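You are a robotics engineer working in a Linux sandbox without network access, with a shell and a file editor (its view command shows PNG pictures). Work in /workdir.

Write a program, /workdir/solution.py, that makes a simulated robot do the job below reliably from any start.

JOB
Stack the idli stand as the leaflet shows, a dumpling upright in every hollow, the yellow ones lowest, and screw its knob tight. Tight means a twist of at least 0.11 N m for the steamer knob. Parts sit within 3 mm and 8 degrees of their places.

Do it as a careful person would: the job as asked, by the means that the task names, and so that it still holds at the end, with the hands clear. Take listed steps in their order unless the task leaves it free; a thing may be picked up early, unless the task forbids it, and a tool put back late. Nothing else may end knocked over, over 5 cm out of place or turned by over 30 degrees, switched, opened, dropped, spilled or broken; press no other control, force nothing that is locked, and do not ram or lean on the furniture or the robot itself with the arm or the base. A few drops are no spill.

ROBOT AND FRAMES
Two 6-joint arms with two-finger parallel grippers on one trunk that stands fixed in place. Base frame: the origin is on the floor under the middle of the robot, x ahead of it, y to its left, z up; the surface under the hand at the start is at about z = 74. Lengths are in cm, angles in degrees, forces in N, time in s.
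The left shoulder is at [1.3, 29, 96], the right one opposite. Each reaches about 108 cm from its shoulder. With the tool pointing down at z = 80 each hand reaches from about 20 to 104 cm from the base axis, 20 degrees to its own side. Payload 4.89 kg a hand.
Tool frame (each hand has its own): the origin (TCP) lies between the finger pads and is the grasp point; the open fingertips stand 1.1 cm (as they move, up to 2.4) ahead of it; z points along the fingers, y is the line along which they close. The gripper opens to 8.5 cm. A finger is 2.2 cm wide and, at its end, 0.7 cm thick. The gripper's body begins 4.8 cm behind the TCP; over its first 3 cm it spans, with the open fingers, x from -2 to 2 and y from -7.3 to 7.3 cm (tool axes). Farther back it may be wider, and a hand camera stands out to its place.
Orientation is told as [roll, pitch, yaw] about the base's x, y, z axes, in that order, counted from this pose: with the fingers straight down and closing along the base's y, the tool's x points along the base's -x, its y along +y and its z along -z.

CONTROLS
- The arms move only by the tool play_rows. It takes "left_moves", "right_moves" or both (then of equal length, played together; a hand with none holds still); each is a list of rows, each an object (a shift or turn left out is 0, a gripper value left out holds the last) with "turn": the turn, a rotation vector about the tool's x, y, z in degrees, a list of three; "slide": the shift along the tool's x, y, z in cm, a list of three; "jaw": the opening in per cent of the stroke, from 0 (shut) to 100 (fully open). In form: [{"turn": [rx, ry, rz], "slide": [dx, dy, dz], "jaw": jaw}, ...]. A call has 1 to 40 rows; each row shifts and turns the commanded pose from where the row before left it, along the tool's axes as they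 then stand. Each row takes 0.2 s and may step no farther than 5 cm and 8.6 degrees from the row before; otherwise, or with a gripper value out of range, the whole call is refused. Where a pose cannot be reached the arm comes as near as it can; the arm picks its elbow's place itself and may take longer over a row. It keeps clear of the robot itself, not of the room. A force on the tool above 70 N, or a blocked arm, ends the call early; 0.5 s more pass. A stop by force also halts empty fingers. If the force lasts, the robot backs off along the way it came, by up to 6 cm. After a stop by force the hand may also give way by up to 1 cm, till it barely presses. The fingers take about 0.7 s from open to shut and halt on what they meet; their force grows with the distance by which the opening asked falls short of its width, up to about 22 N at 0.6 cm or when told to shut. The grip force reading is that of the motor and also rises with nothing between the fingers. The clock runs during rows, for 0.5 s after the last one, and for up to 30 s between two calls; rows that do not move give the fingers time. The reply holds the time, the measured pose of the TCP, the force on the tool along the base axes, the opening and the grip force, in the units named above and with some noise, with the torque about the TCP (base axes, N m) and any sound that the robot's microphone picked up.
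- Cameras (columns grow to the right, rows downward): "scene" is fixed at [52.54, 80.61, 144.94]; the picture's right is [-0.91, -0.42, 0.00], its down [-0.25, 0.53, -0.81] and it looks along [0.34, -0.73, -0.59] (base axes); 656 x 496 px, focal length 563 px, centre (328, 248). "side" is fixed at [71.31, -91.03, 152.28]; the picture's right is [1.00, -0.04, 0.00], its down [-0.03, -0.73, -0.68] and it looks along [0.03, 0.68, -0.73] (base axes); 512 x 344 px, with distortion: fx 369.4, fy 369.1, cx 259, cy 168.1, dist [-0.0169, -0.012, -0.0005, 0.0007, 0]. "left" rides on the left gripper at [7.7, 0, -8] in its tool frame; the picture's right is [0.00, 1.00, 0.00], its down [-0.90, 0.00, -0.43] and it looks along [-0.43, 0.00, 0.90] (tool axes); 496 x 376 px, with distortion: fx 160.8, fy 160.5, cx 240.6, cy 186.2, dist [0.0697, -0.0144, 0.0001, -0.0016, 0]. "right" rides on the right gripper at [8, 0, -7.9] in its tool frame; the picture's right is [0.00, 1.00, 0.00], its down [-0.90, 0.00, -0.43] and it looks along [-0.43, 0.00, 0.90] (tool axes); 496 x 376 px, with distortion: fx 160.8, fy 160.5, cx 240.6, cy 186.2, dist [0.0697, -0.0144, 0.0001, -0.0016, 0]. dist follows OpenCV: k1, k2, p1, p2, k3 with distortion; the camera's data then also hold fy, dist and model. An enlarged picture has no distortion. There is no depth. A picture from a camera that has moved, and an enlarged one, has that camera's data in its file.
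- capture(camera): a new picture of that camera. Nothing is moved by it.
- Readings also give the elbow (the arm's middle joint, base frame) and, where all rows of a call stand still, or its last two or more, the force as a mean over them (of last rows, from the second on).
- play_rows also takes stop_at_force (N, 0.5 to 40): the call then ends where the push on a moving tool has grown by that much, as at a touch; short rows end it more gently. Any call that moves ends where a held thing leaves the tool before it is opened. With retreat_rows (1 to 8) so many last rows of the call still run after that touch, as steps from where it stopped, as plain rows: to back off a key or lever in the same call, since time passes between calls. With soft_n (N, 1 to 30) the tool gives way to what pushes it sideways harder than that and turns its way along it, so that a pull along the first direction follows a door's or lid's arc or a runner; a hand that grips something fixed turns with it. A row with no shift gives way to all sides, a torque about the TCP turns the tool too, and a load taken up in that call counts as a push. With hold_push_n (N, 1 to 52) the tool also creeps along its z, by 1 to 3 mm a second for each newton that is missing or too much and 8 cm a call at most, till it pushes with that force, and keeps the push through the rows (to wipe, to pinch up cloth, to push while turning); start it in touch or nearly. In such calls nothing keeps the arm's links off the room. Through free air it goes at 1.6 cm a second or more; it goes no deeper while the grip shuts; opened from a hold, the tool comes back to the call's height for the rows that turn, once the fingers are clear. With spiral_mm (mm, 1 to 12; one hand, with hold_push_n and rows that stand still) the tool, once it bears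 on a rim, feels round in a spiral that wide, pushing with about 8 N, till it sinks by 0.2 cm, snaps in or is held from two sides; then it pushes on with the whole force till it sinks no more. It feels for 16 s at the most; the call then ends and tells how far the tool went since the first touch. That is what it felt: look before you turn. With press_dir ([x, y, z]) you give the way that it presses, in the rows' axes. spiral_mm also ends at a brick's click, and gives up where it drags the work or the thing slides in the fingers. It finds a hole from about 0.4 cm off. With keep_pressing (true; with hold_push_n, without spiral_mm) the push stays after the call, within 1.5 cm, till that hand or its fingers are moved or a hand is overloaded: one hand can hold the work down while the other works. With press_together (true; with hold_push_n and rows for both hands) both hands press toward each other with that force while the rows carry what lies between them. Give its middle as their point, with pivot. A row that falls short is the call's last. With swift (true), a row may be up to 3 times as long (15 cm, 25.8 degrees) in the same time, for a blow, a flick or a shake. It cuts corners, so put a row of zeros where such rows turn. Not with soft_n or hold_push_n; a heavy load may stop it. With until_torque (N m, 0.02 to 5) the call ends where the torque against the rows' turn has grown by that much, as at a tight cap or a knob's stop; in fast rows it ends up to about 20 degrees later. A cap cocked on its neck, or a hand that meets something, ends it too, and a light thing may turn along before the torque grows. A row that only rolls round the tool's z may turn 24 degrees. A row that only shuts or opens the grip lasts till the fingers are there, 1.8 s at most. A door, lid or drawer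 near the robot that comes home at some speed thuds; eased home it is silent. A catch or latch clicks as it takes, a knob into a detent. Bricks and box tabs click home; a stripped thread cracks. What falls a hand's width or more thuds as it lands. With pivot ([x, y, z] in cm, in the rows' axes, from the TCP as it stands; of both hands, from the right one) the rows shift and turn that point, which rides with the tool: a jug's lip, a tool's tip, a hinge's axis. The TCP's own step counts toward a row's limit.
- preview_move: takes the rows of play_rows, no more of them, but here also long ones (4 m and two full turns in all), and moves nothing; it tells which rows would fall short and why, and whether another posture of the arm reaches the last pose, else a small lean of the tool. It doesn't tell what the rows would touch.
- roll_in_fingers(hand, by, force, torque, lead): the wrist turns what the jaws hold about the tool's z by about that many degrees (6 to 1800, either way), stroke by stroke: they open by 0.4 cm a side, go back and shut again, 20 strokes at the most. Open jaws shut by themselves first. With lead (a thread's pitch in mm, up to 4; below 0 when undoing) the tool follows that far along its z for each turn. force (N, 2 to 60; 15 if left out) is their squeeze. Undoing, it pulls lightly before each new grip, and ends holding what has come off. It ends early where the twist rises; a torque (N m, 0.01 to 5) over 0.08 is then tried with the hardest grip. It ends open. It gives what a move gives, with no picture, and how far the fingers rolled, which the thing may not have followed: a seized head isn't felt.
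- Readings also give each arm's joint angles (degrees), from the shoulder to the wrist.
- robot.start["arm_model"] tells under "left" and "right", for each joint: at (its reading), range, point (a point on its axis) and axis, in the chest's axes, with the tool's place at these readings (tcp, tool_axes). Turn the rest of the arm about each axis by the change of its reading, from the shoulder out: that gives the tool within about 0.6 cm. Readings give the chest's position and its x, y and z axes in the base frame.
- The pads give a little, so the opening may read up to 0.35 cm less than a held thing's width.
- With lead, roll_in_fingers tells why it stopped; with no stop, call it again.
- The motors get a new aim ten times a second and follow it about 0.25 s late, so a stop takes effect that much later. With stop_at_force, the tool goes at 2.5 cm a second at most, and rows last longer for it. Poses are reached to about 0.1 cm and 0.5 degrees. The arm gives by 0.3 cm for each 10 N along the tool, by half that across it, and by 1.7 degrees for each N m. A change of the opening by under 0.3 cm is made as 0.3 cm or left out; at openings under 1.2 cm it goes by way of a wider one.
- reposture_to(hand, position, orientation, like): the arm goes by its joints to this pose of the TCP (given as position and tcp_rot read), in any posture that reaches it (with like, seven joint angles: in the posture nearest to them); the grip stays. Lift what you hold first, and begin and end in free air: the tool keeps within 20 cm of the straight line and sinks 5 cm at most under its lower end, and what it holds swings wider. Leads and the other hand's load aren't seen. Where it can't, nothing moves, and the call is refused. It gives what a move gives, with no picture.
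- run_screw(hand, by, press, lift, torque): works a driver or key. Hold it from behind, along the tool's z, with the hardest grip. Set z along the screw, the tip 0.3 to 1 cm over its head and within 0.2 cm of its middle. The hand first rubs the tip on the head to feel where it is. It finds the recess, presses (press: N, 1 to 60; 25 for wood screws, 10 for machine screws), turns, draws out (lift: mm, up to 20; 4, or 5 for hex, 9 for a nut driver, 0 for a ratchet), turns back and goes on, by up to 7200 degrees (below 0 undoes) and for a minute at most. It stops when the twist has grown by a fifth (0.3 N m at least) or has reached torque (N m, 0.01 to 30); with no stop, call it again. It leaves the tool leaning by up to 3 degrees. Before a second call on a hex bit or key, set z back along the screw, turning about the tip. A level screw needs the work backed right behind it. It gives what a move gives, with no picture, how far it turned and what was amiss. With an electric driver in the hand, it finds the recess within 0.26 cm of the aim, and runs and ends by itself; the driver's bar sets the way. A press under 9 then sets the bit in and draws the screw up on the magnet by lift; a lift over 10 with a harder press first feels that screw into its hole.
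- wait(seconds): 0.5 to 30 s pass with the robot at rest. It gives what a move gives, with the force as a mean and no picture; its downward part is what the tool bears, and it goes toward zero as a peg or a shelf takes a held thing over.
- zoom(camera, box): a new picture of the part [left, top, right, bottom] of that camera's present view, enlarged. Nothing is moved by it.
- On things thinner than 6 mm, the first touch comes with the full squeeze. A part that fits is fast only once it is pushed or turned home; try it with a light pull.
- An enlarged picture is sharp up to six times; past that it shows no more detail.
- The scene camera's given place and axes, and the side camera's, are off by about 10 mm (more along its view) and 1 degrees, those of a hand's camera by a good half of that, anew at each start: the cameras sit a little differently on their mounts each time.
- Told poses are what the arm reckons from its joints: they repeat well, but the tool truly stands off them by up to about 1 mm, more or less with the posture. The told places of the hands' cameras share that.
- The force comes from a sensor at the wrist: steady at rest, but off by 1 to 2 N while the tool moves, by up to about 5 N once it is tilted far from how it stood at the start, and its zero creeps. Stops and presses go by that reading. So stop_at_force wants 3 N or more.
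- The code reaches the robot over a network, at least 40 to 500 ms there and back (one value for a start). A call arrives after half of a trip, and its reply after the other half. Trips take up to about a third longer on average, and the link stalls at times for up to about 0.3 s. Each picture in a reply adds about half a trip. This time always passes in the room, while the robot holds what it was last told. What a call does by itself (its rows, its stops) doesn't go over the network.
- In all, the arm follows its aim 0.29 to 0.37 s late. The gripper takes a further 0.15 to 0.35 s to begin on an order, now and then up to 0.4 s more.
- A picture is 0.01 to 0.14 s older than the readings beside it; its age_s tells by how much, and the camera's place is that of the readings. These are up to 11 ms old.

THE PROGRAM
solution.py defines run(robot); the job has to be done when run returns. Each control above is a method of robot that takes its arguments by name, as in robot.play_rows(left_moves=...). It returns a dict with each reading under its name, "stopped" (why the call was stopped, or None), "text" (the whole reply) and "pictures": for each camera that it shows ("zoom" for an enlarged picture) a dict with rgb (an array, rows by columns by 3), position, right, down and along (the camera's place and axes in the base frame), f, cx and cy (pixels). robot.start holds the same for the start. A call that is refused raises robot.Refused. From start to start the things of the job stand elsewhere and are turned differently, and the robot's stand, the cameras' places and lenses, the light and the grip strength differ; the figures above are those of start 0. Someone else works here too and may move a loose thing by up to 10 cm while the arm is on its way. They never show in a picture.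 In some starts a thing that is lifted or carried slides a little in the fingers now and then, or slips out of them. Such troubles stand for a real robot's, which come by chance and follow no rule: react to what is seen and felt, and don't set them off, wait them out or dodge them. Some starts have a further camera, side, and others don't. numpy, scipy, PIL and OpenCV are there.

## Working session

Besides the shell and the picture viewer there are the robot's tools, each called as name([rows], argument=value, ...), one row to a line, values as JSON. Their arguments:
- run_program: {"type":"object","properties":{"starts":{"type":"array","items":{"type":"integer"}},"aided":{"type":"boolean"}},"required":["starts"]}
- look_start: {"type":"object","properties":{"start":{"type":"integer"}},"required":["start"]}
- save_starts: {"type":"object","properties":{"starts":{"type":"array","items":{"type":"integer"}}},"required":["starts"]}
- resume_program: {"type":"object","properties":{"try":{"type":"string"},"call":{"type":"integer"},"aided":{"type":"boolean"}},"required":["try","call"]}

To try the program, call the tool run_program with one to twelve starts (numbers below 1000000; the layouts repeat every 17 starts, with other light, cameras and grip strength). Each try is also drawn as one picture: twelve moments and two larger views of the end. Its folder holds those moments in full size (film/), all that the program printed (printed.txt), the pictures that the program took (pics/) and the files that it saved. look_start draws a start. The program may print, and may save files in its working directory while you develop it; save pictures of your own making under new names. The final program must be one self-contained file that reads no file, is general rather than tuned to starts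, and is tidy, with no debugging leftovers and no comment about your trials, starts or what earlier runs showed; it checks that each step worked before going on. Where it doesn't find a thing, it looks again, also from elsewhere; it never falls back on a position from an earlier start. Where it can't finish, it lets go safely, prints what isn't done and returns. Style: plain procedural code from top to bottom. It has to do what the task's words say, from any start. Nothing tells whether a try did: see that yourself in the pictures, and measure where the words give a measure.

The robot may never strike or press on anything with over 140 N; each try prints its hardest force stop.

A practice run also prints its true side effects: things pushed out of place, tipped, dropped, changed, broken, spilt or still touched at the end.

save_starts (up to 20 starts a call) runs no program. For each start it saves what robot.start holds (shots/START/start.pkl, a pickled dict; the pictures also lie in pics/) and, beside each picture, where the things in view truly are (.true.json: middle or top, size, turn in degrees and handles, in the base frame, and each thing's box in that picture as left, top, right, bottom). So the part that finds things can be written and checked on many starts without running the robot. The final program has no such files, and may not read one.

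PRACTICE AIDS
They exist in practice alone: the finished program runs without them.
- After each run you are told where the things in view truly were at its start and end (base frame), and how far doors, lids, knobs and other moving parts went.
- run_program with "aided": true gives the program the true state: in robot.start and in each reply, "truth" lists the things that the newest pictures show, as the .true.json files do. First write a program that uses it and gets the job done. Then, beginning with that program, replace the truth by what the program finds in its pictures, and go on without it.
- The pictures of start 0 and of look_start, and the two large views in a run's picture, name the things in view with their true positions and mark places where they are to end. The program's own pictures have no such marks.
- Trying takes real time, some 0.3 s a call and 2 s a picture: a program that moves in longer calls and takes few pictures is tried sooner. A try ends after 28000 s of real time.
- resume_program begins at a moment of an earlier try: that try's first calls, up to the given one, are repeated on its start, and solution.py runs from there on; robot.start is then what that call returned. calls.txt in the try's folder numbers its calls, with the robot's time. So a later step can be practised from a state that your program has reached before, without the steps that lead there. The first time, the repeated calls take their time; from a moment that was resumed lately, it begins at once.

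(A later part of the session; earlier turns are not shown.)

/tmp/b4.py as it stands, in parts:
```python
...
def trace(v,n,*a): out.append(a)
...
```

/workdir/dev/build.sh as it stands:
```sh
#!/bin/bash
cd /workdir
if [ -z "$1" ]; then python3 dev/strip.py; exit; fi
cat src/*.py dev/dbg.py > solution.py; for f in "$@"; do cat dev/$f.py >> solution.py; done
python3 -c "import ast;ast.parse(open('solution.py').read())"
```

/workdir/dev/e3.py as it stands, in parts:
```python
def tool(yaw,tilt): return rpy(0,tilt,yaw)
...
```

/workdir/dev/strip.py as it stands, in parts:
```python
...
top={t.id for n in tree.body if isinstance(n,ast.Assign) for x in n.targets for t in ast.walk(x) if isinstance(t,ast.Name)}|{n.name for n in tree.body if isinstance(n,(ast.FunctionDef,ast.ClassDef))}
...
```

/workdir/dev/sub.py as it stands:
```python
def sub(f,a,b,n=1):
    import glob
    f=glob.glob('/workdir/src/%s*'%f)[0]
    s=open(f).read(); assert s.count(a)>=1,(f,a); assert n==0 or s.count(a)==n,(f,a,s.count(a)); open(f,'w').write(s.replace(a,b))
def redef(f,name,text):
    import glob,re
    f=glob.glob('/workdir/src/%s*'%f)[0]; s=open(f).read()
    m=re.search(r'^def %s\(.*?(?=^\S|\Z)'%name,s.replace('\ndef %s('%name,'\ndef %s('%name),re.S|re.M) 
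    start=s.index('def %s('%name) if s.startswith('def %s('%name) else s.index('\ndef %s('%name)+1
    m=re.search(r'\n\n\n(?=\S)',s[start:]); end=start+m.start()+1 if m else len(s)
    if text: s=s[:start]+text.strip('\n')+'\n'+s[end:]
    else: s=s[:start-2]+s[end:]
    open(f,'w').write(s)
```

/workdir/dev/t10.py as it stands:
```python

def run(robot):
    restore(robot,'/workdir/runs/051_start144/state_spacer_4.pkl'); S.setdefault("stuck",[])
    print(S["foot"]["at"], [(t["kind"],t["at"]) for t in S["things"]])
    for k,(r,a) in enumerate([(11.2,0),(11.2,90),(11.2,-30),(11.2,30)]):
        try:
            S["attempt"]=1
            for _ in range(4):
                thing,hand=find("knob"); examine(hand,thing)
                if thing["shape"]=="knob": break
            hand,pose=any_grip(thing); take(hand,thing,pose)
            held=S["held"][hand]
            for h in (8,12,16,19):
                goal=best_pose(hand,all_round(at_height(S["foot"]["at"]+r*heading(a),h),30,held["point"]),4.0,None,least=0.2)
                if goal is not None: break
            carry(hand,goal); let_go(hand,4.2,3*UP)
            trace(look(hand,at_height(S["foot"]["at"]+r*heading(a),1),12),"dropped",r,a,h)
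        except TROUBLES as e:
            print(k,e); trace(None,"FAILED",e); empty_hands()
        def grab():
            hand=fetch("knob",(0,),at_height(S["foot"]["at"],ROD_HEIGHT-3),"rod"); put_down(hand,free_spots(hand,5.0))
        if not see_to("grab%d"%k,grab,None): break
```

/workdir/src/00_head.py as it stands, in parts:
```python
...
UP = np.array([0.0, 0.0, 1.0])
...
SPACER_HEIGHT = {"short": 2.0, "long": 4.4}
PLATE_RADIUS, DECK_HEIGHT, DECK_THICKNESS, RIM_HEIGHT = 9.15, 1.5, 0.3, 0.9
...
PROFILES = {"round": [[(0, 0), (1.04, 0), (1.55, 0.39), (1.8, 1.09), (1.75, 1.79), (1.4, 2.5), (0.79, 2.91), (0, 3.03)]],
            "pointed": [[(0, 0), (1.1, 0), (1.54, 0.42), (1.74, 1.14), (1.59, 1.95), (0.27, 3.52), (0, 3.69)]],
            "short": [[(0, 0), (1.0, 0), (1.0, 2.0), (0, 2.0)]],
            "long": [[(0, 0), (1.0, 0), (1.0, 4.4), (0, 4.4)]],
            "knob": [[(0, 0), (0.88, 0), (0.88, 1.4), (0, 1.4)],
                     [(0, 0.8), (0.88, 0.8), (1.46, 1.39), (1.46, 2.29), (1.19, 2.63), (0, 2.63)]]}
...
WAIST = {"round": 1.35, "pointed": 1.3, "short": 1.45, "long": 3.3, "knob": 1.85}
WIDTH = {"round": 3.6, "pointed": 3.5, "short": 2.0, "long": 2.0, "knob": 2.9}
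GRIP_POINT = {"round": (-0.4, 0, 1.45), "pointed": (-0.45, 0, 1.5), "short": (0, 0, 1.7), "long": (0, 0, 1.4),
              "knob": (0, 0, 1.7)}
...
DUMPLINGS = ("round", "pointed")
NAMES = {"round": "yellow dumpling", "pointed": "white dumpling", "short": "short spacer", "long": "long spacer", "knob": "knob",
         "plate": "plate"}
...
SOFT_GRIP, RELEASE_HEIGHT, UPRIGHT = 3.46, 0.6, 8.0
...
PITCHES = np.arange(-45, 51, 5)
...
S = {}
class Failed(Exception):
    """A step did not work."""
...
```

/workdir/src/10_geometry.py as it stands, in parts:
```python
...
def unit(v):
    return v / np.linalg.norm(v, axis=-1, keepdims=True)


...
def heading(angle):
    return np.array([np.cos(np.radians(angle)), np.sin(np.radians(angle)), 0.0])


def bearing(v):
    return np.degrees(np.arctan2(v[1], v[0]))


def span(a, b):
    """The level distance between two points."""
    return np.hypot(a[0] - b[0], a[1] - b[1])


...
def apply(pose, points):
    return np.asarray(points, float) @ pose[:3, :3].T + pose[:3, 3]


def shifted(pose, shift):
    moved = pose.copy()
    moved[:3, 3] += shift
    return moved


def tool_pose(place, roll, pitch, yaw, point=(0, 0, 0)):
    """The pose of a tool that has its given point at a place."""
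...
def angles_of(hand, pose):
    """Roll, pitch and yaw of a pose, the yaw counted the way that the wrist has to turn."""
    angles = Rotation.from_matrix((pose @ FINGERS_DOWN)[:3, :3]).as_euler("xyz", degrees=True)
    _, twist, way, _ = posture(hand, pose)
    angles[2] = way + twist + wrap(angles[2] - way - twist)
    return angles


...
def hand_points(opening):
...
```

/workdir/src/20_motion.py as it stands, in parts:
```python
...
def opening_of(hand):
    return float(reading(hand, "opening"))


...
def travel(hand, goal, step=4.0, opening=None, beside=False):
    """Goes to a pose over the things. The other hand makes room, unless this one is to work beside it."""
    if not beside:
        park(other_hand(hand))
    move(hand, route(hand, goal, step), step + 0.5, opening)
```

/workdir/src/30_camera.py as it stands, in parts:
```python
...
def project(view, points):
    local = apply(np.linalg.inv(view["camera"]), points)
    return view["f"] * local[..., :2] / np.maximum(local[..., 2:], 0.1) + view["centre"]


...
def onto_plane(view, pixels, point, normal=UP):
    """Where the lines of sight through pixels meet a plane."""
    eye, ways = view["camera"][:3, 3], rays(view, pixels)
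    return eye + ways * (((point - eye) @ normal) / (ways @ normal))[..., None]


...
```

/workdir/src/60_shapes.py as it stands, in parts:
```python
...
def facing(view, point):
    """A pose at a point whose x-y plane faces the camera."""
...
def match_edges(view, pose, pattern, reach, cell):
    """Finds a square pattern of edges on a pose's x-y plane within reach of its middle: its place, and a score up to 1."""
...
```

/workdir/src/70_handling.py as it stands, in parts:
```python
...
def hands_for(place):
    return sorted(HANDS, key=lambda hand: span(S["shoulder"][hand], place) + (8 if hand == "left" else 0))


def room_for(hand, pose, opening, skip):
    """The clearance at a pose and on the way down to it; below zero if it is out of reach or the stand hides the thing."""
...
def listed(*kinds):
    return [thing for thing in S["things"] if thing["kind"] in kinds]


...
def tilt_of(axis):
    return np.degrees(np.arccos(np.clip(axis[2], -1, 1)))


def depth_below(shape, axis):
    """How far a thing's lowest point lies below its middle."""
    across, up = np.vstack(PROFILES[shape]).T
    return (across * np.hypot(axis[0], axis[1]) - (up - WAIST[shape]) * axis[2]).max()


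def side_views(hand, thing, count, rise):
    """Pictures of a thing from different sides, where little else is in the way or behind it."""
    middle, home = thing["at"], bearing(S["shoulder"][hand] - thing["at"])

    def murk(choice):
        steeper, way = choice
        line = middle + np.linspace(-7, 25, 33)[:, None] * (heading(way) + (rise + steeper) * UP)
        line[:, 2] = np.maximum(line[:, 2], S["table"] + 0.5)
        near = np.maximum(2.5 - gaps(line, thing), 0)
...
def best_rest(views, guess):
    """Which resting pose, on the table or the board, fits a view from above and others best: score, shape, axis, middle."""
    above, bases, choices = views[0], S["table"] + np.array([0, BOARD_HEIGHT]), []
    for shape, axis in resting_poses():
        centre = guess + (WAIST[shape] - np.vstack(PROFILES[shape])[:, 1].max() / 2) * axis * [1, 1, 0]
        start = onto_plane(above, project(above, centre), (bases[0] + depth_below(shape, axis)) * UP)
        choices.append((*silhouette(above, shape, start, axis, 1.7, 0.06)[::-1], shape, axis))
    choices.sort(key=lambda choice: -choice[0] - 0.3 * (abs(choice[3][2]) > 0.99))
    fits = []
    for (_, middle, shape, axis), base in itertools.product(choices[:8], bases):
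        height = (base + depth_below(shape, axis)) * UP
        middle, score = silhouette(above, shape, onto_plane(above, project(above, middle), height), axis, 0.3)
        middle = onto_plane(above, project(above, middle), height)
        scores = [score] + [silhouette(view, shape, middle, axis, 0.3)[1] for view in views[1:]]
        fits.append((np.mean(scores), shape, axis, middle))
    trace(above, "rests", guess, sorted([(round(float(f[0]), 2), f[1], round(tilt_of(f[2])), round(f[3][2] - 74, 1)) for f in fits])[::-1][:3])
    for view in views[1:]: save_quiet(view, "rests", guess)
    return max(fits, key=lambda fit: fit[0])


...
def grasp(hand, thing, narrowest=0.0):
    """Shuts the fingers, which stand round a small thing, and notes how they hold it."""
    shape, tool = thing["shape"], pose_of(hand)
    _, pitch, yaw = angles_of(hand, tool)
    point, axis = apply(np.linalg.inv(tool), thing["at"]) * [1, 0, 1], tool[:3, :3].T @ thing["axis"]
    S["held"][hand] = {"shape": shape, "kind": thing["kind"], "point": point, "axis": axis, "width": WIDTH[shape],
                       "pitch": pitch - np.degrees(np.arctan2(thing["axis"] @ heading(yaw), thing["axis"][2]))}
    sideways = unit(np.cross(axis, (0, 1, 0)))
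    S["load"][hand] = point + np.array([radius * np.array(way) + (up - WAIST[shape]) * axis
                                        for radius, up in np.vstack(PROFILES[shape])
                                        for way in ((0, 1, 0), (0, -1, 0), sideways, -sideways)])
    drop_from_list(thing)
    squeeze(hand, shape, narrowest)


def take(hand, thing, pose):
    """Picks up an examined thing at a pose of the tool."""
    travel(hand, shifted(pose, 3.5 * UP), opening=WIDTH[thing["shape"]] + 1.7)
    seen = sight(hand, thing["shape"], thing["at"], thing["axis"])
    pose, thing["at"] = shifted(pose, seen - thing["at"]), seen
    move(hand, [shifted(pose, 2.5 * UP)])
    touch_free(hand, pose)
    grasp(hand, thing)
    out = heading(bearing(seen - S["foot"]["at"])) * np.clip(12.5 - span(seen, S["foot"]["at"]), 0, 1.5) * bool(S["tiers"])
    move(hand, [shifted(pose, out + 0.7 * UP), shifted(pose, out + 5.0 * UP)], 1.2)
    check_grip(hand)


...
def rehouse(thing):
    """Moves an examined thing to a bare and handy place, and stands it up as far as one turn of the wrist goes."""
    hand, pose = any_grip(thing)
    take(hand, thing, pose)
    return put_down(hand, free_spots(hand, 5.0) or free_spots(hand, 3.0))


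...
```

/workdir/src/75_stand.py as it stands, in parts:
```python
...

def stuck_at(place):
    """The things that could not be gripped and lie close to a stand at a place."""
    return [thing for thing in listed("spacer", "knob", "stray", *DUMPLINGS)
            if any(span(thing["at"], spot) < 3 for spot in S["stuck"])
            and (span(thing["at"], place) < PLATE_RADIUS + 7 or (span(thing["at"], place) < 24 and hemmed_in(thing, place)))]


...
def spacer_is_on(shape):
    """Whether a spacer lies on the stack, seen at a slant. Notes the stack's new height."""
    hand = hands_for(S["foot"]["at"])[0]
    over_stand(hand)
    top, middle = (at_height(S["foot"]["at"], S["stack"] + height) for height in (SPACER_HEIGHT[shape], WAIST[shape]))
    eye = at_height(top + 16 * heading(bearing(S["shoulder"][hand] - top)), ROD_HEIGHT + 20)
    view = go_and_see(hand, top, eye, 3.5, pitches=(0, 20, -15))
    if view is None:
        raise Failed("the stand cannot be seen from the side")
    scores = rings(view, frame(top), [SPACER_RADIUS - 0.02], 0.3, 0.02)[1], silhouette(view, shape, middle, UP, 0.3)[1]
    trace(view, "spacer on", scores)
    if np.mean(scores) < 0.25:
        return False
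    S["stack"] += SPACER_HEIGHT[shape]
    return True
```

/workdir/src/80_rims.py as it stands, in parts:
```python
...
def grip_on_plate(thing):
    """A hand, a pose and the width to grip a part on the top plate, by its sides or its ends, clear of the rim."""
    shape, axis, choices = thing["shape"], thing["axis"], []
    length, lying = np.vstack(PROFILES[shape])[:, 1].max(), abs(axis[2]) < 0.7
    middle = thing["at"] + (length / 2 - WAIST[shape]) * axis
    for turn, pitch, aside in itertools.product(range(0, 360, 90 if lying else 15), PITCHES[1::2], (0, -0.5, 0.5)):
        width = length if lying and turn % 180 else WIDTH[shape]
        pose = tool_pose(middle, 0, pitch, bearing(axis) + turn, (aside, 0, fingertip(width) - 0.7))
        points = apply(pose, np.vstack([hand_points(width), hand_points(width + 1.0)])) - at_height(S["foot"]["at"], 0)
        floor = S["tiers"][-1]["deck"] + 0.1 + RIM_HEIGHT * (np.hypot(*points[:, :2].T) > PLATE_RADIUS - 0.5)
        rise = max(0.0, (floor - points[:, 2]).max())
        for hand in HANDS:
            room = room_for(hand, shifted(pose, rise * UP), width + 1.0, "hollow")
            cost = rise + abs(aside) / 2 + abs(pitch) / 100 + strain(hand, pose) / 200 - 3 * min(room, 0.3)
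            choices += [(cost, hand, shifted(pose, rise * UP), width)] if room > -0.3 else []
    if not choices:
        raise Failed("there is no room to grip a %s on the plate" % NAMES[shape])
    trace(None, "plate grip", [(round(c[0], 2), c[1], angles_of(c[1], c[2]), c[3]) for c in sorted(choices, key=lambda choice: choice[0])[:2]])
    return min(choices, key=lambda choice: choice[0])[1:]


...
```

```bash
cd /workdir; cat > /tmp/e.py <<'E'
exec(open('/workdir/dev/sub.py').read())
redef('60','silhouette','''def surface(shape, profile, middle, axis):
    """Points on the rings that the corners of a shape's profile make round its axis."""
    first = unit(np.cross(axis, [0.3, 0.9, 0.1]))
    around = np.array([heading(a)[:2] for a in range(0, 360, 10)]) @ [first, np.cross(axis, first)]
    return middle + np.vstack([radius * around + (up - WAIST[shape]) * axis for radius, up in profile])


def silhouette(view, shape, middle, axis, reach, cell=0.04):
    """Finds the outline of a thing whose axis is known, within reach of a guess: its middle, and a score."""
    plane, half = facing(view, middle), int(3.8 / cell)
    shade = np.zeros((2 * half + 1,) * 2, np.uint8)
    for profile in PROFILES[shape]:
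        pixels = project(view, surface(shape, profile, middle, axis))
        flat = apply(np.linalg.inv(plane), onto_plane(view, pixels, middle, plane[:3, 2]))[:, :2]
        cv2.fillConvexPoly(shade, cv2.convexHull((16 * (flat / cell + half)).astype(np.int32)), 255, cv2.LINE_AA, 4)
    trimmed = sum(cv2.erode(shade, np.ones((2, 2)), anchor=anchor) / 2 for anchor in ((0, 0), (1, 1)))
    down, right = np.gradient(cv2.GaussianBlur(trimmed, (0, 0), 1.0))
    slope = right + 1j * down
    return match_edges(view, plane, np.abs(slope) * np.exp(2j * np.angle(slope)), reach, cell)
''')
sub('70','''def side_views(hand''','''def length_of(shape):
    return np.vstack(PROFILES[shape])[:, 1].max()


def side_views(hand''')
sub('70','(WAIST[shape] - np.vstack(PROFILES[shape])[:, 1].max() / 2)','(WAIST[shape] - length_of(shape) / 2)')
sub('80','length, lying = np.vstack(PROFILES[shape])[:, 1].max(), abs','length, lying = length_of(shape), abs')
sub('70','''    sideways = unit(np.cross(axis, (0, 1, 0)))
    S["load"][hand] = point + np.array([radius * np.array(way) + (up - WAIST[shape]) * axis
                                        for radius, up in np.vstack(PROFILES[shape])
                                        for way in ((0, 1, 0), (0, -1, 0), sideways, -sideways)])
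''','''    S["load"][hand] = surface(shape, np.vstack(PROFILES[shape]), point, axis)[::4]
''')
sub('70','''def take(hand, thing, pose):
    """Picks up an examined thing at a pose of the tool."""
    travel(hand, shifted(pose, 3.5 * UP), opening=WIDTH[thing["shape"]] + 1.7)
''','''def take(hand, thing, pose, width):
    """Picks up an examined thing at a pose of the tool, where it has a width between the fingers."""
    travel(hand, shifted(pose, 3.5 * UP), opening=width + 1.7)
''')
sub('70','''    grasp(hand, thing)
    out = heading''','''    grasp(hand, thing)
    S["held"][hand]["width"] = np.clip(opening_of(hand), *sorted((width, WIDTH[thing["shape"]])))
    out = heading''')
redef('70','any_grip','''def girth(shape, middle, axis, side):
    """Where to grip a thing and how wide it is there. Side is the sine of the angle by which it lies askew in the fingers."""
    if side < 0.45 or shape in DUMPLINGS:
        return middle, WIDTH[shape]
    slant = np.array([np.sqrt(abs(1 - side ** 2)), 0.0, side])
    return middle + (length_of(shape) / 2 - WAIST[shape]) * axis, depth_below(shape, slant) + depth_below(shape, -slant)


def any_grip(thing):
    """A hand, a pose and the width to take a thing, such that the wrist can turn it as nearly upright as may be.

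    Either end of a lying spacer may become its top. A thing is gripped askew only where nothing else is left.
    """
    shape, lies, choices = thing["shape"], [(thing["at"], thing["axis"])], []
    point, ground = np.array(GRIP_POINT[shape]) * [0, 0, 1], thing["at"][2] - depth_below(shape, thing["axis"])
    if shape in SPACER_HEIGHT and tilt_of(thing["axis"]) > UPRIGHT:
        lies.append((thing["at"] + (SPACER_HEIGHT[shape] - 2 * WAIST[shape]) * thing["axis"], -thing["axis"]))
    for (middle, axis), turn, pitch in itertools.product(lies, range(0, 360, 10), PITCHES):
        yaw = bearing(axis) + turn
        side = abs(axis @ heading(yaw + 90))
        last = pitch - np.degrees(np.arctan2(axis @ heading(yaw), axis[2]))
        if side < 0.77 or shape not in DUMPLINGS:
            beyond = max(0, last - PITCHES[-1], PITCHES[0] - last)
            place, width = girth(shape, middle, axis, side)
            pose = tool_pose(place, 0, pitch, yaw, point)
            pose = shifted(pose, max(0.0, ground + 0.1 - apply(pose, hand_points(width))[:, 2].min()) * UP)
            cost = beyond + 150 * side + 200 * (side > 0.45) + (abs(pitch - 25) + abs(last - 25)) / 20
            choices.append((cost, pose, width, middle, axis))
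    for _, pose, width, middle, axis in sorted(choices, key=lambda choice: choice[0]):
        thing.update(at=middle, axis=axis)
        for hand in hands_for(middle):
            if room_for(hand, pose, width + 1.7, thing) > 0.4:
                trace(None, "any grip", hand, angles_of(hand, pose), width, abs(axis @ pose[:3, 1]), tilt_of(axis))
                return hand, pose, width
    S["stuck"].append(thing["at"])
    raise Failed("there is no room to grip a %s" % NAMES[shape])
''')
sub('70','''    hand, pose = any_grip(thing)
    take(hand, thing, pose)
''','''    hand, pose, width = any_grip(thing)
    take(hand, thing, pose, width)
''')
sub('70','''                take(hand, thing, pose)
''','''                take(hand, thing, pose, WIDTH[shape])
''')
redef('75','stuck_at','''def stuck_at(place):
    """The things that could not be gripped and lie near a stand at a place. The more often that was, the farther it counts."""
    tries = [(thing, sum(span(thing["at"], spot) < 3 for spot in S["stuck"]))
             for thing in listed("spacer", "knob", "stray", *DUMPLINGS)]
    return [thing for thing, count in tries if count and span(thing["at"], place) < PLATE_RADIUS + 3 + 4 * min(count, 4)]
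''')
E
python3 /tmp/e.py; sed -i 's/hand,pose=any_grip(thing); take(hand,thing,pose)/hand,pose,w=any_grip(thing); take(hand,thing,pose,w)/' dev/t10.py dev/t8.py; dev/build.sh;  dev/build.sh full t10
```

```text
unused top: []
unused in take_stock ['old']
2342 lines; long: []
```

resume_program(try="051_start144", call=786)

```text
start 144: the program ran to its end; ended at 2226 s after 397 calls; force stops 0; side effects: none; picture: runs/066_start144/film.png
truly, at the start (base frame, cm): steamer foot middle [81.9, -1.8, 81.9], turned -87.0 degrees; short spacer middle [59.1, 9.9, 75.0], turned -84.0 degrees; steamer plate middle [72.0, 17.0, 75.2], turned -90.0 degrees; round dumpling middle [70.0, -26.0, 76.5], turned 34.0 degrees; round dumpling middle [66.4, -0.1, 75.5], turned 129.0 degrees; round dumpling middle [80.1, -30.6, 76.5], turned -167.0 degrees; round dumpling middle [71.3, -15.1, 75.5], turned 39.0 degrees; long spacer middle [85.8, -12.1, 76.2], turned -86.0 degrees; steamer plate middle [81.7, 42.9, 75.2], turned -43.0 degrees; pointed dumpling middle [65.2, -43.2, 76.8], turned 128.0 degrees; pointed dumpling middle [96.2, -30.7, 75.8], turned -85.0 degrees; pointed dumpling middle [91.4, -24.7, 75.8], turned -167.0 degrees; pointed dumpling middle [63.5, -15.3, 75.8], turned -32.0 degrees; long spacer middle [95.1, -2.9, 76.2], turned -179.0 degrees; steamer plate middle [92.0, 24.0, 75.2], turned -50.0 degrees; pointed dumpling middle [92.8, -14.9, 75.8], turned 157.0 degrees
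truly, at the end (base frame, cm): steamer foot middle [81.8, -1.9, 81.9], turned -87.0 degrees; short spacer middle [81.8, -1.9, 87.9], turned -15.0 degrees; steamer plate middle [81.8, -1.9, 77.2], turned -89.0 degrees; round dumpling middle [78.1, 1.8, 77.8], turned 74.0 degrees; round dumpling middle [85.5, -5.5, 77.8], turned 23.0 degrees; round dumpling middle [78.1, -5.7, 77.8], turned 51.0 degrees; long spacer middle [81.8, -1.8, 79.7], turned -93.0 degrees; steamer plate middle [81.8, -1.9, 86.6], turned 0.0 degrees; pointed dumpling middle [78.1, -5.6, 87.5], turned 129.0 degrees; pointed dumpling middle [85.5, -5.5, 82.8], turned 64.0 degrees; pointed dumpling middle [78.1, 1.9, 82.8], turned -148.0 degrees; pointed dumpling middle [78.0, -5.5, 82.8], turned -42.0 degrees; long spacer middle [81.8, -1.8, 84.4], turned -163.0 degrees; steamer plate middle [81.8, -1.9, 81.9], turned -90.0 degrees; pointed dumpling middle [85.5, 1.8, 87.5], turned -129.0 degrees; pointed dumpling middle [78.2, 1.7, 87.5], turned -121.0 degrees
[81.81 -1.96 87.77] [('foot', array([81.81, -1.96, 87.77])), ('knob', array([104.94, -13.28,  75.67]))]
1 the left hand was stopped in row 8 (left hand): the held thing left the tool; the commanded pose is now the measured one
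grab3: the left hand was stopped in row 25 (left hand): the held thing left the tool; the commanded pose is now the measured one
```

```bash
cd /workdir; grep -vE "top plate| set |carry|over|stand|sight" runs/066_start144/log.txt | cut -c1-200
```

```text
1 c781 t1445 rests [66.76 -4.97 75.67] [(0.67, 'knob', 90, 1.4), (0.52, 'knob', 90, 1.4), (0.52, 'knob', 67, 1.5)]
3 c781 t1445 any grip right [ -0.  45. 110.] 2.90 0.17 90.00
5 c787 t1460 squeeze 0 2.95 25.9
7 c792 t1470 dropped 11.20 0 16
8 c820 t1522 rests [105.15 -12.49  75.67] [(0.71, 'knob', 90, 1.4), (0.65, 'knob', 90, 1.4), (0.55, 'knob', 67, 1.5)]
10 c820 t1522 any grip right [   0.   30. -150.] 2.90 0.00 90.00
12 c826 t1540 squeeze 0 2.88 25.9
14 c832 t1555 put down 50.00 69.80 [66.   16.   73.97]
15 c839 t1572 rests [66.03 15.51 75.67] [(0.68, 'knob', 67, 1.5), (0.62, 'knob', 67, 1.5), (0.5, 'knob', 67, 2.5)]
17 c839 t1572 any grip left [ 0. 25. 60.] 2.90 0.00 67.00
19 c845 t1586 squeeze 0 2.80 26.2
21 c851 t1599 put down -42.00 0.31 [66.   10.   73.97]
22 c857 t1612 rests [66.04  9.84 75.67] [(0.75, 'knob', 0, 1.8), (0.61, 'knob', 180, 0.7), (0.58, 'knob', 180, 1.7)]
25 c863 t1624 squeeze 0 2.80 25.4
27 c869 t1634 put down -0.10 0.00 [66.   10.   73.97]
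28 c869 t1634 CHECKPOINT grab0
29 c875 t1645 rests [65.85  9.96 75.67] [(0.75, 'knob', 0, 1.8), (0.58, 'knob', 180, 1.7), (0.56, 'knob', 180, 0.7)]
31 c875 t1645 any grip left [ 0. 25.  0.] 2.90 0.00 0.00
33 c881 t1659 squeeze 0 2.88 25.7
35 c883 t1661 REPLY play_rows stopped in row 8 (left hand): the held thing left the tool; the comman [] [(4.05, 0.1, [-0.8, 0.3, -0.1]), (0.0, 18.5, [0.2, 0.9, 0.3])]
36 c883 t1664 FAILED the left hand was stopped in row 8 (left hand): the held thing left the tool; the commanded pose is now the measured one
37 c886 t1666 lost 
38 c916 t1719 rests [75.49  9.64 75.67] [(0.67, 'knob', 67, 1.5), (0.65, 'knob', 67, 1.5), (0.51, 'short', 90, 2.0)]
40 c916 t1719 any grip left [  0. -40.   0.] 2.90 0.16 67.00
42 c922 t1732 squeeze 0 2.92 26.0
44 c928 t1745 put down 26.28 9.20 [66.   10.   73.97]
45 c934 t1758 rests [65.91  9.99 75.67] [(0.75, 'knob', 0, 1.8), (0.58, 'knob', 180, 0.7), (0.57, 'knob', 180, 1.7)]
48 c940 t1770 squeeze 0 2.85 25.7
50 c946 t1779 put down -0.10 0.40 [66.   10.   73.97]
51 c946 t1779 CHECKPOINT grab1
52 c952 t1791 rests [66.03  9.95 75.67] [(0.75, 'knob', 0, 1.8), (0.58, 'knob', 180, 1.7), (0.57, 'knob', 180, 0.7)]
54 c952 t1791 any grip left [ 0. 25. -0.] 2.90 0.00 0.00
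56 c958 t1804 squeeze 0 2.88 25.3
58 c963 t1818 dropped 11.20 -30 16
59 c990 t1869 rests [98.51  2.42 75.67] [(0.72, 'knob', 0, 1.8), (0.59, 'knob', 180, 0.7), (0.55, 'knob', 180, 1.7)]
61 c990 t1869 any grip left [  0.  30. 120.] 2.90 0.00 0.00
63 c997 t1888 squeeze 0 2.88 25.8
65 c1003 t1902 put down 29.90 0.17 [66.   10.   73.97]
66 c1009 t1913 rests [66.07  9.92 75.67] [(0.74, 'knob', 0, 1.8), (0.59, 'knob', 180, 0.7), (0.56, 'knob', 180, 1.7)]
69 c1015 t1925 squeeze 0 2.80 26.1
71 c1021 t1935 put down 0.20 0.20 [66.   10.   73.97]
72 c1021 t1935 CHECKPOINT grab2
73 c1027 t1946 rests [65.91 10.02 75.67] [(0.73, 'knob', 0, 1.8), (0.57, 'knob', 180, 1.7), (0.56, 'knob', 180, 0.7)]
75 c1027 t1946 any grip left [ 0. 25.  0.] 2.90 0.00 0.00
77 c1033 t1960 squeeze 0 2.88 26.1
79 c1038 t1974 dropped 11.20 30 16
80 c1066 t2030 rests [103.46  15.82  75.67] [(0.67, 'knob', 180, 0.7), (0.54, 'knob', 0, 1.8), (0.51, 'knob', 180, 1.7)]
82 c1066 t2030 any grip left [  0.  25. 140.] 2.90 0.00 180.00
84 c1072 t2047 squeeze 0 2.80 26.2
86 c1078 t2060 put down 50.00 155.00 [66.   10.   73.97]
87 c1086 t2073 rests [65.92  9.49 75.67] [(0.76, 'knob', 180, 0.7), (0.62, 'knob', 0, 1.8), (0.55, 'knob', 180, 1.7)]
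89 c1086 t2073 any grip left [ 0. 50. 30.] 2.90 0.00 180.00
91 c1092 t2086 squeeze 0 2.80 25.9
93 c1094 t2088 REPLY play_rows stopped in row 25 (left hand): the held thing left the tool; the comma [] [(8.53, 0.0, [-0.4, 0.4, -0.3]), (0.0, 20.6, [2.3, 0.5, 0.6])]
94 c1094 t2094 FAILED grab3 the left hand was stopped in row 25 (left hand): the held thing left the tool; the commanded pose is now the measured one 
95 c1097 t2097 lost 
96 c1120 t2134 stock [('fo', [82, -2]), ('kn', [64, 11])]
105 c1139 t2162 rests [64.15 10.88 75.67] [(0.69, 'knob', 90, 1.4), (0.54, 'knob', 90, 2.4), (0.54, 'knob', 90, 1.4)]
107 c1139 t2162 any grip left [ 0. 45. 70.] 2.90 0.00 90.00
109 c1145 t2176 squeeze 0 2.88 26.0
111 c1151 t2190 put down -44.80 0.35 [66.   10.   73.97]
112 c1157 t2203 rests [66.12  9.85 75.67] [(0.74, 'knob', 0, 1.8), (0.61, 'knob', 180, 0.7), (0.58, 'knob', 180, 1.7)]
115 c1163 t2216 squeeze 0 2.88 25.8
117 c1169 t2226 put down 0.40 0.00 [66.   10.   73.97]
118 c1169 t2226 CHECKPOINT grab3
```

```bash
cd /workdir; ls; ls dev src; cat dev/build.sh; wc -l src/*
```

```text
dev
pics
runs
shots
solution.py
src
start0
tools
dev:
ba.py
base.py
build.sh
cal.pkl
dbg.py
e1.py
e2.py
e3.py
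e4.py
e5.py
full.py
g1.py
g2.py
g3.py
g4.py
g5.py
g6.py
g7.py
g8.py
k1.py
k2.py
k3.py
k4.py
mk.sh
mkcal.py
off.py
ol.py
r1.py
r2.py
r3.py
replay.py
s1.py
s2.py
show.py
strip.py
sub.py
sum.sh
t1.py
t10.py
t2.py
t3.py
t4.py
t5.py
t6.py
t7.py
t8.py
t9.py

src:
00_head.py
10_geometry.py
20_motion.py
30_camera.py
40_plates.py
50_survey.py
60_shapes.py
70_handling.py
75_stand.py
80_rims.py
95_main.py
#!/bin/bash
cd /workdir
if [ -z "$1" ]; then python3 dev/strip.py; exit; fi
cat src/*.py dev/dbg.py > solution.py; for f in "$@"; do cat dev/$f.py >> solution.py; done
python3 -c "import ast;ast.parse(open('solution.py').read())"
    70 src/00_head.py
   210 src/10_geometry.py
   101 src/20_motion.py
   117 src/30_camera.py
   179 src/40_plates.py
   220 src/50_survey.py
   167 src/60_shapes.py
   434 src/70_handling.py
   211 src/75_stand.py
   603 src/80_rims.py
    80 src/95_main.py
  2392 total
```

```bash
cd /workdir; cat src/75_stand.py; ls dev/t10* src/t10* 2>/dev/null
```

```text
# ---------------------------------------------------------------- the stand

def see_stand(hand):
    """Whether a hand's camera sees the stand where it was known to be. Notes where it is."""
    radius, height = (PLATE_RADIUS, S["tiers"][-1]["deck"] + RIM_HEIGHT) if S["tiers"] else (FOOT_RADIUS, 0.2)
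    rim = at_height(S["foot"]["at"], height)
    for reach, cell in ((1.5, 0.06), (12.0, 0.1)):
        view = look(hand, rim, radius + reach)
        place, score = rings(view, frame(rim), [radius], reach, cell)
        trace(view, "stand", place - rim, score)
        if score > 0.4:
            S["foot"]["at"] = place
            return span(place, rim) < 1.5
    return False


def see_tip(hand):
    """The rod's tip as a hand's camera sees it from where it is."""
    tip = at_height(S["foot"]["at"], ROD_HEIGHT)
    view = look(hand, tip, 1.0)
    place, score = rings(view, frame(tip), [TIP_RADIUS, ROD_RADIUS], 0.3, 0.0125)
    trace(view, "tip", place - tip, score)
    return place if score > 0.3 else tip


def over_stand(hand, height=ROD_HEIGHT + 22, other_poses=()):
    """Takes a hand's camera over the rod, clear of the other arm at some poses, and notes where the stand is."""
    for _ in range(3):
        foot = S["foot"]["at"]
        away = heading(bearing(foot - other_poses[0][:3, 3])) if other_poses else np.zeros(3)
        for off in (3, 5, 7, 9, 12):
            eye = at_height(foot + off * away, height)
            pose = viewpoint(hand, at_height(foot, ROD_HEIGHT - 4), eye, 6, other_poses=other_poses)
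            if pose is not None:
                break
        else:
            raise Failed("the %s hand cannot look down on the stand" % hand)
        trace(None, "over", off)
        travel(hand, pose, opening=STROKE, beside=bool(other_poses))
        if see_stand(hand):
            return
    raise Failed("the stand was not found")


def knob_stretch(hand, place):
    """How far an arm has to stretch to hold the knob over a stand at a place."""
    return posture(hand, tool_pose(at_height(place, ROD_HEIGHT + 5), 0, 0, 0))[0]


def handy(place, margin=0.8):
    """Whether one hand reaches the knob, and both reach the plates, on a stand at a place."""
    rims = [knob_stretch(hand, place + PLATE_RADIUS * heading(bearing(S["shoulder"][hand] - place))) + 1 for hand in HANDS]
    return max(min(knob_stretch(hand, place) for hand in HANDS), *rims) < FULL_REACH - margin


def crowding(place):
    """The loose things that would be in the way of a stand at a place."""
    reach = {"plate": 2 * PLATE_RADIUS + 0.3, "spacer": PLATE_RADIUS + 1.3}
    return [thing for thing in S["things"]
            if thing is not S["foot"] and span(thing["at"], place) < reach.get(thing["kind"], PLATE_RADIUS + 1.8)]


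def hemmed_in(thing, place):
    """Whether a full stand at a place would leave no room to grip a small thing."""
    shape, now = thing["kind"] if thing["kind"] in WIDTH else "short", dict(S)
    probe, foot = {"shape": shape, "at": at_height(thing["at"], WAIST[shape])}, {"kind": "foot", "at": place}
    S.pop("board", None)
    S.update(foot=foot, things=[foot], tiers=[{"deck": TOP_DECK, "yaw": 0.0, "filled": [0, 1, 2, 3]}])
    free = any(room_for(hand, pose, WIDTH[shape] + 1.7, probe) > 0.7 for pitch in (LEAN, 50, 20, 0)
               for hand in hands_for(probe["at"]) for pose in all_round(probe["at"], pitch, GRIP_POINT[shape]))
    S.update(now)
    return not free


def in_the_way(place):
    """The small things that have to be moved before plates are stacked at a place."""
    close = crowding(place)
    return [thing for thing in S["things"] if thing["kind"] not in ("foot", "plate") and (
        any(thing is other for other in close) or (span(thing["at"], place) < 24 and hemmed_in(thing, place)))]


def stuck_at(place):
    """The things that could not be gripped and lie near a stand at a place. The more often that was, the farther it counts."""
    tries = [(thing, sum(span(thing["at"], spot) < 3 for spot in S["stuck"]))
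             for thing in listed("spacer", "knob", "stray", *DUMPLINGS)]
    return [thing for thing, count in tries if count and span(thing["at"], place) < PLATE_RADIUS + 3 + 4 * min(count, 4)]


def home_for_stand():
    """The place nearest to the stand where it is in reach and has room."""
    foot, choices = S["foot"]["at"], []
    for shift in itertools.product(np.arange(-20.0, 8), np.arange(-16.0, 17), [0.0]):
        place = at_height(foot + shift, 0.2)
        rim = place + (FOOT_RADIUS + 0.5) * np.array([heading(a) for a in range(0, 360, 15)])
        if handy(place, 1.6) and board_gap(rim).min() > -0.5 and charted(S["top"], rim).all() and leaflet_gap(rim).min() > 3:
            near = {id(thing): thing["kind"] for a in (0, 90, 180, 270) for thing in crowding(place + 0.7 * heading(a))}
            choices.append((span(place, foot) + sum(60 if kind == "plate" else 6 for kind in near.values()), place))
    for _, place in sorted(choices, key=lambda choice: choice[0]):
        if not stuck_at(place) and all((place - foot)[:2] @ (thing["at"] - foot)[:2] <= 0 for thing in stuck_at(foot)):
            return place
    raise Failed("there is no place in reach for the stand")


def move_stand(place):
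    """Takes the stand by its rod, from straight above if little of that is left, and carries it low to a place."""
    hand, point = hands_for(S["foot"]["at"])[0], (0, 0, 1.5)
    lean, height = (LEAN, max(10, S["stack"] + 2.45)) if S["stack"] < TOP_DECK - 1 else (0, S["stack"] + 1.1)
    if not lean:
        hand = min(HANDS, key=lambda hand: max(knob_stretch(hand, S["foot"]["at"]), knob_stretch(hand, place)))
    over_stand(hand)
    grip = at_height(see_tip(hand), height)
    shift = at_height(place, height) - grip
    poses = [pose for pose in all_round(grip, lean, point) if reachable(hand, shifted(pose, shift))]
    pose = best_pose(hand, poses, 3.0, "rod", least=0.1)
    if pose is None:
        raise Failed("there is no room to grip the rod")
    travel(hand, raised(pose), opening=3.0)
    if not see_stand(hand) or span(S["foot"]["at"], grip) > 0.6:
        raise Failed("the stand has moved")
    touch_free(hand, pose)
    set_jaw(hand, 0.0)
    trace(look(hand, grip, 3), "rod grip", opening_of(hand), reading(hand, "grasp_force"), reading(hand, "force"))
    try:
        if abs(opening_of(hand) - 2 * ROD_RADIUS) > 0.4:
            raise Failed("the fingers missed the rod")
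        move(hand, [shifted(pose, 0.5 * UP), shifted(pose, shift + 0.5 * UP)], 0.6)
        trace(look(hand, grip + shift, 3), "rod carried", opening_of(hand), reading(hand, "grasp_force"), reading(hand, "force"))
        follow(hand, [shifted(pose, shift)], 0.25, stop_at_force=5.0)
    finally:
        S["foot"]["at"] = apply(pose_of(hand), point)
        let_go(hand, 3.0, 8 * UP)


def settle_stand():
    """Sees to it that the stand is in reach of both hands and that it and the loose things leave each other room."""
    for _ in range(14):
        over_stand(hands_for(S["foot"]["at"])[0])
        stays = handy(S["foot"]["at"]) and not stuck_at(S["foot"]["at"])
        S["home"] = S["foot"]["at"] if stays else home_for_stand()
        near = in_the_way(S["home"])
        trace(None, "settle", S["foot"]["at"], S["home"], [(t["kind"], t["at"]) for t in near])
        if near:
            hand = hands_for(near[0]["at"])[0]
            scan(hand, near[0]["at"])
            if any(near[0] is thing for thing in in_the_way(S["home"])):
                examine(hand, near[0])
                rehouse(near[0])
        elif stays:
            return
        else:
            move_stand(S["home"])
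    raise Failed("no room could be made for the stand")


# ---------------------------------------------------------------- spacers

def thread_spacer(shape):
    """Threads a spacer on the rod and lets it down on the stack."""
    height, above = SPACER_HEIGHT[shape], SPACER_HEIGHT[shape] - WAIST[shape]
    low = max(S["stack"] + WAIST[shape] + 0.3, ROD_HEIGHT - 9.3)
    hand = fetch(shape, (LEAN, 50), at_height(S["foot"]["at"], low - WAIST[shape]), "rod")
    held = S["held"][hand]
    for _ in range(3):
        end = best_pose(hand, all_round(at_height(S["foot"]["at"], low), held["pitch"], held["point"]), 3.0, "rod", least=-0.5)
        if end is None:
            raise Failed("there is no room to put the spacer on the rod")
        hover = shifted(end, (ROD_HEIGHT + WAIST[shape] + 1.5 - low) * UP)
        carry(hand, shifted(hover, 2.6 * heading(bearing(-hover[:3, 2]))))
        check_grip(hand)
        if see_stand(hand):
            break
    else:
        raise Failed("the stand was not found")
    tip, top = see_tip(hand), apply(pose_of(hand), held["point"]) + above * UP
    view = look(hand, top, 1.6)
    found = [spacer_top(view, onto_plane(view, project(view, top), top - sunk * UP), 0.5) for sunk in np.arange(0, 1.3, 0.3)]
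    trace(view, "spacer held", np.array([f[1] for f in found]), found[0][0] - top)
    top, score = max(found, key=lambda pair: pair[1])
    check_grip(hand)
    if score < 0.3:
        raise Failed("the spacer is not seen in the hand")
    hover = shifted(S["aim"][hand], tip - top + (height + 0.5) * UP)
    move(hand, [shifted(hover, 0.7 * UP), hover], 1.5)
    save_quiet(look(hand, tip, 1.5), "hover")
    if follow(hand, [shifted(hover, -1.7 * UP)], 0.3, stop_at_force=4.0):
        note(hand, S["robot"].play_rows(**{hand + "_moves": [{}, {}]}, hold_push_n=6, spiral_mm=4,
                                        press_dir=(-S["aim"][hand][2, :3]).tolist()))
        trace(None, "spiral", S["reply"]["text"][:300])
        if pose_of(hand)[2, 3] > hover[2, 3] - 1.0:
            raise Failed("the spacer did not go on the rod")
    follow(hand, [shifted(S["aim"][hand], (end[2, 3] - S["aim"][hand][2, 3]) * UP)], 1.0, stop_at_force=6.0)
    let_go(hand, 3.0, -3.5 * S["aim"][hand][:3, 2])


def spacer_is_on(shape):
    """Whether a spacer lies on the stack, seen at a slant. Notes the stack's new height."""
    hand = hands_for(S["foot"]["at"])[0]
    over_stand(hand)
    top, middle = (at_height(S["foot"]["at"], S["stack"] + height) for height in (SPACER_HEIGHT[shape], WAIST[shape]))
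    eye = at_height(top + 16 * heading(bearing(S["shoulder"][hand] - top)), ROD_HEIGHT + 20)
    view = go_and_see(hand, top, eye, 3.5, pitches=(0, 20, -15))
    if view is None:
        raise Failed("the stand cannot be seen from the side")
    scores = rings(view, frame(top), [SPACER_RADIUS - 0.02], 0.3, 0.02)[1], silhouette(view, shape, middle, UP, 0.3)[1]
    trace(view, "spacer on", scores)
    if np.mean(scores) < 0.25:
        return False
    S["stack"] += SPACER_HEIGHT[shape]
    return True
dev/t10.py
```

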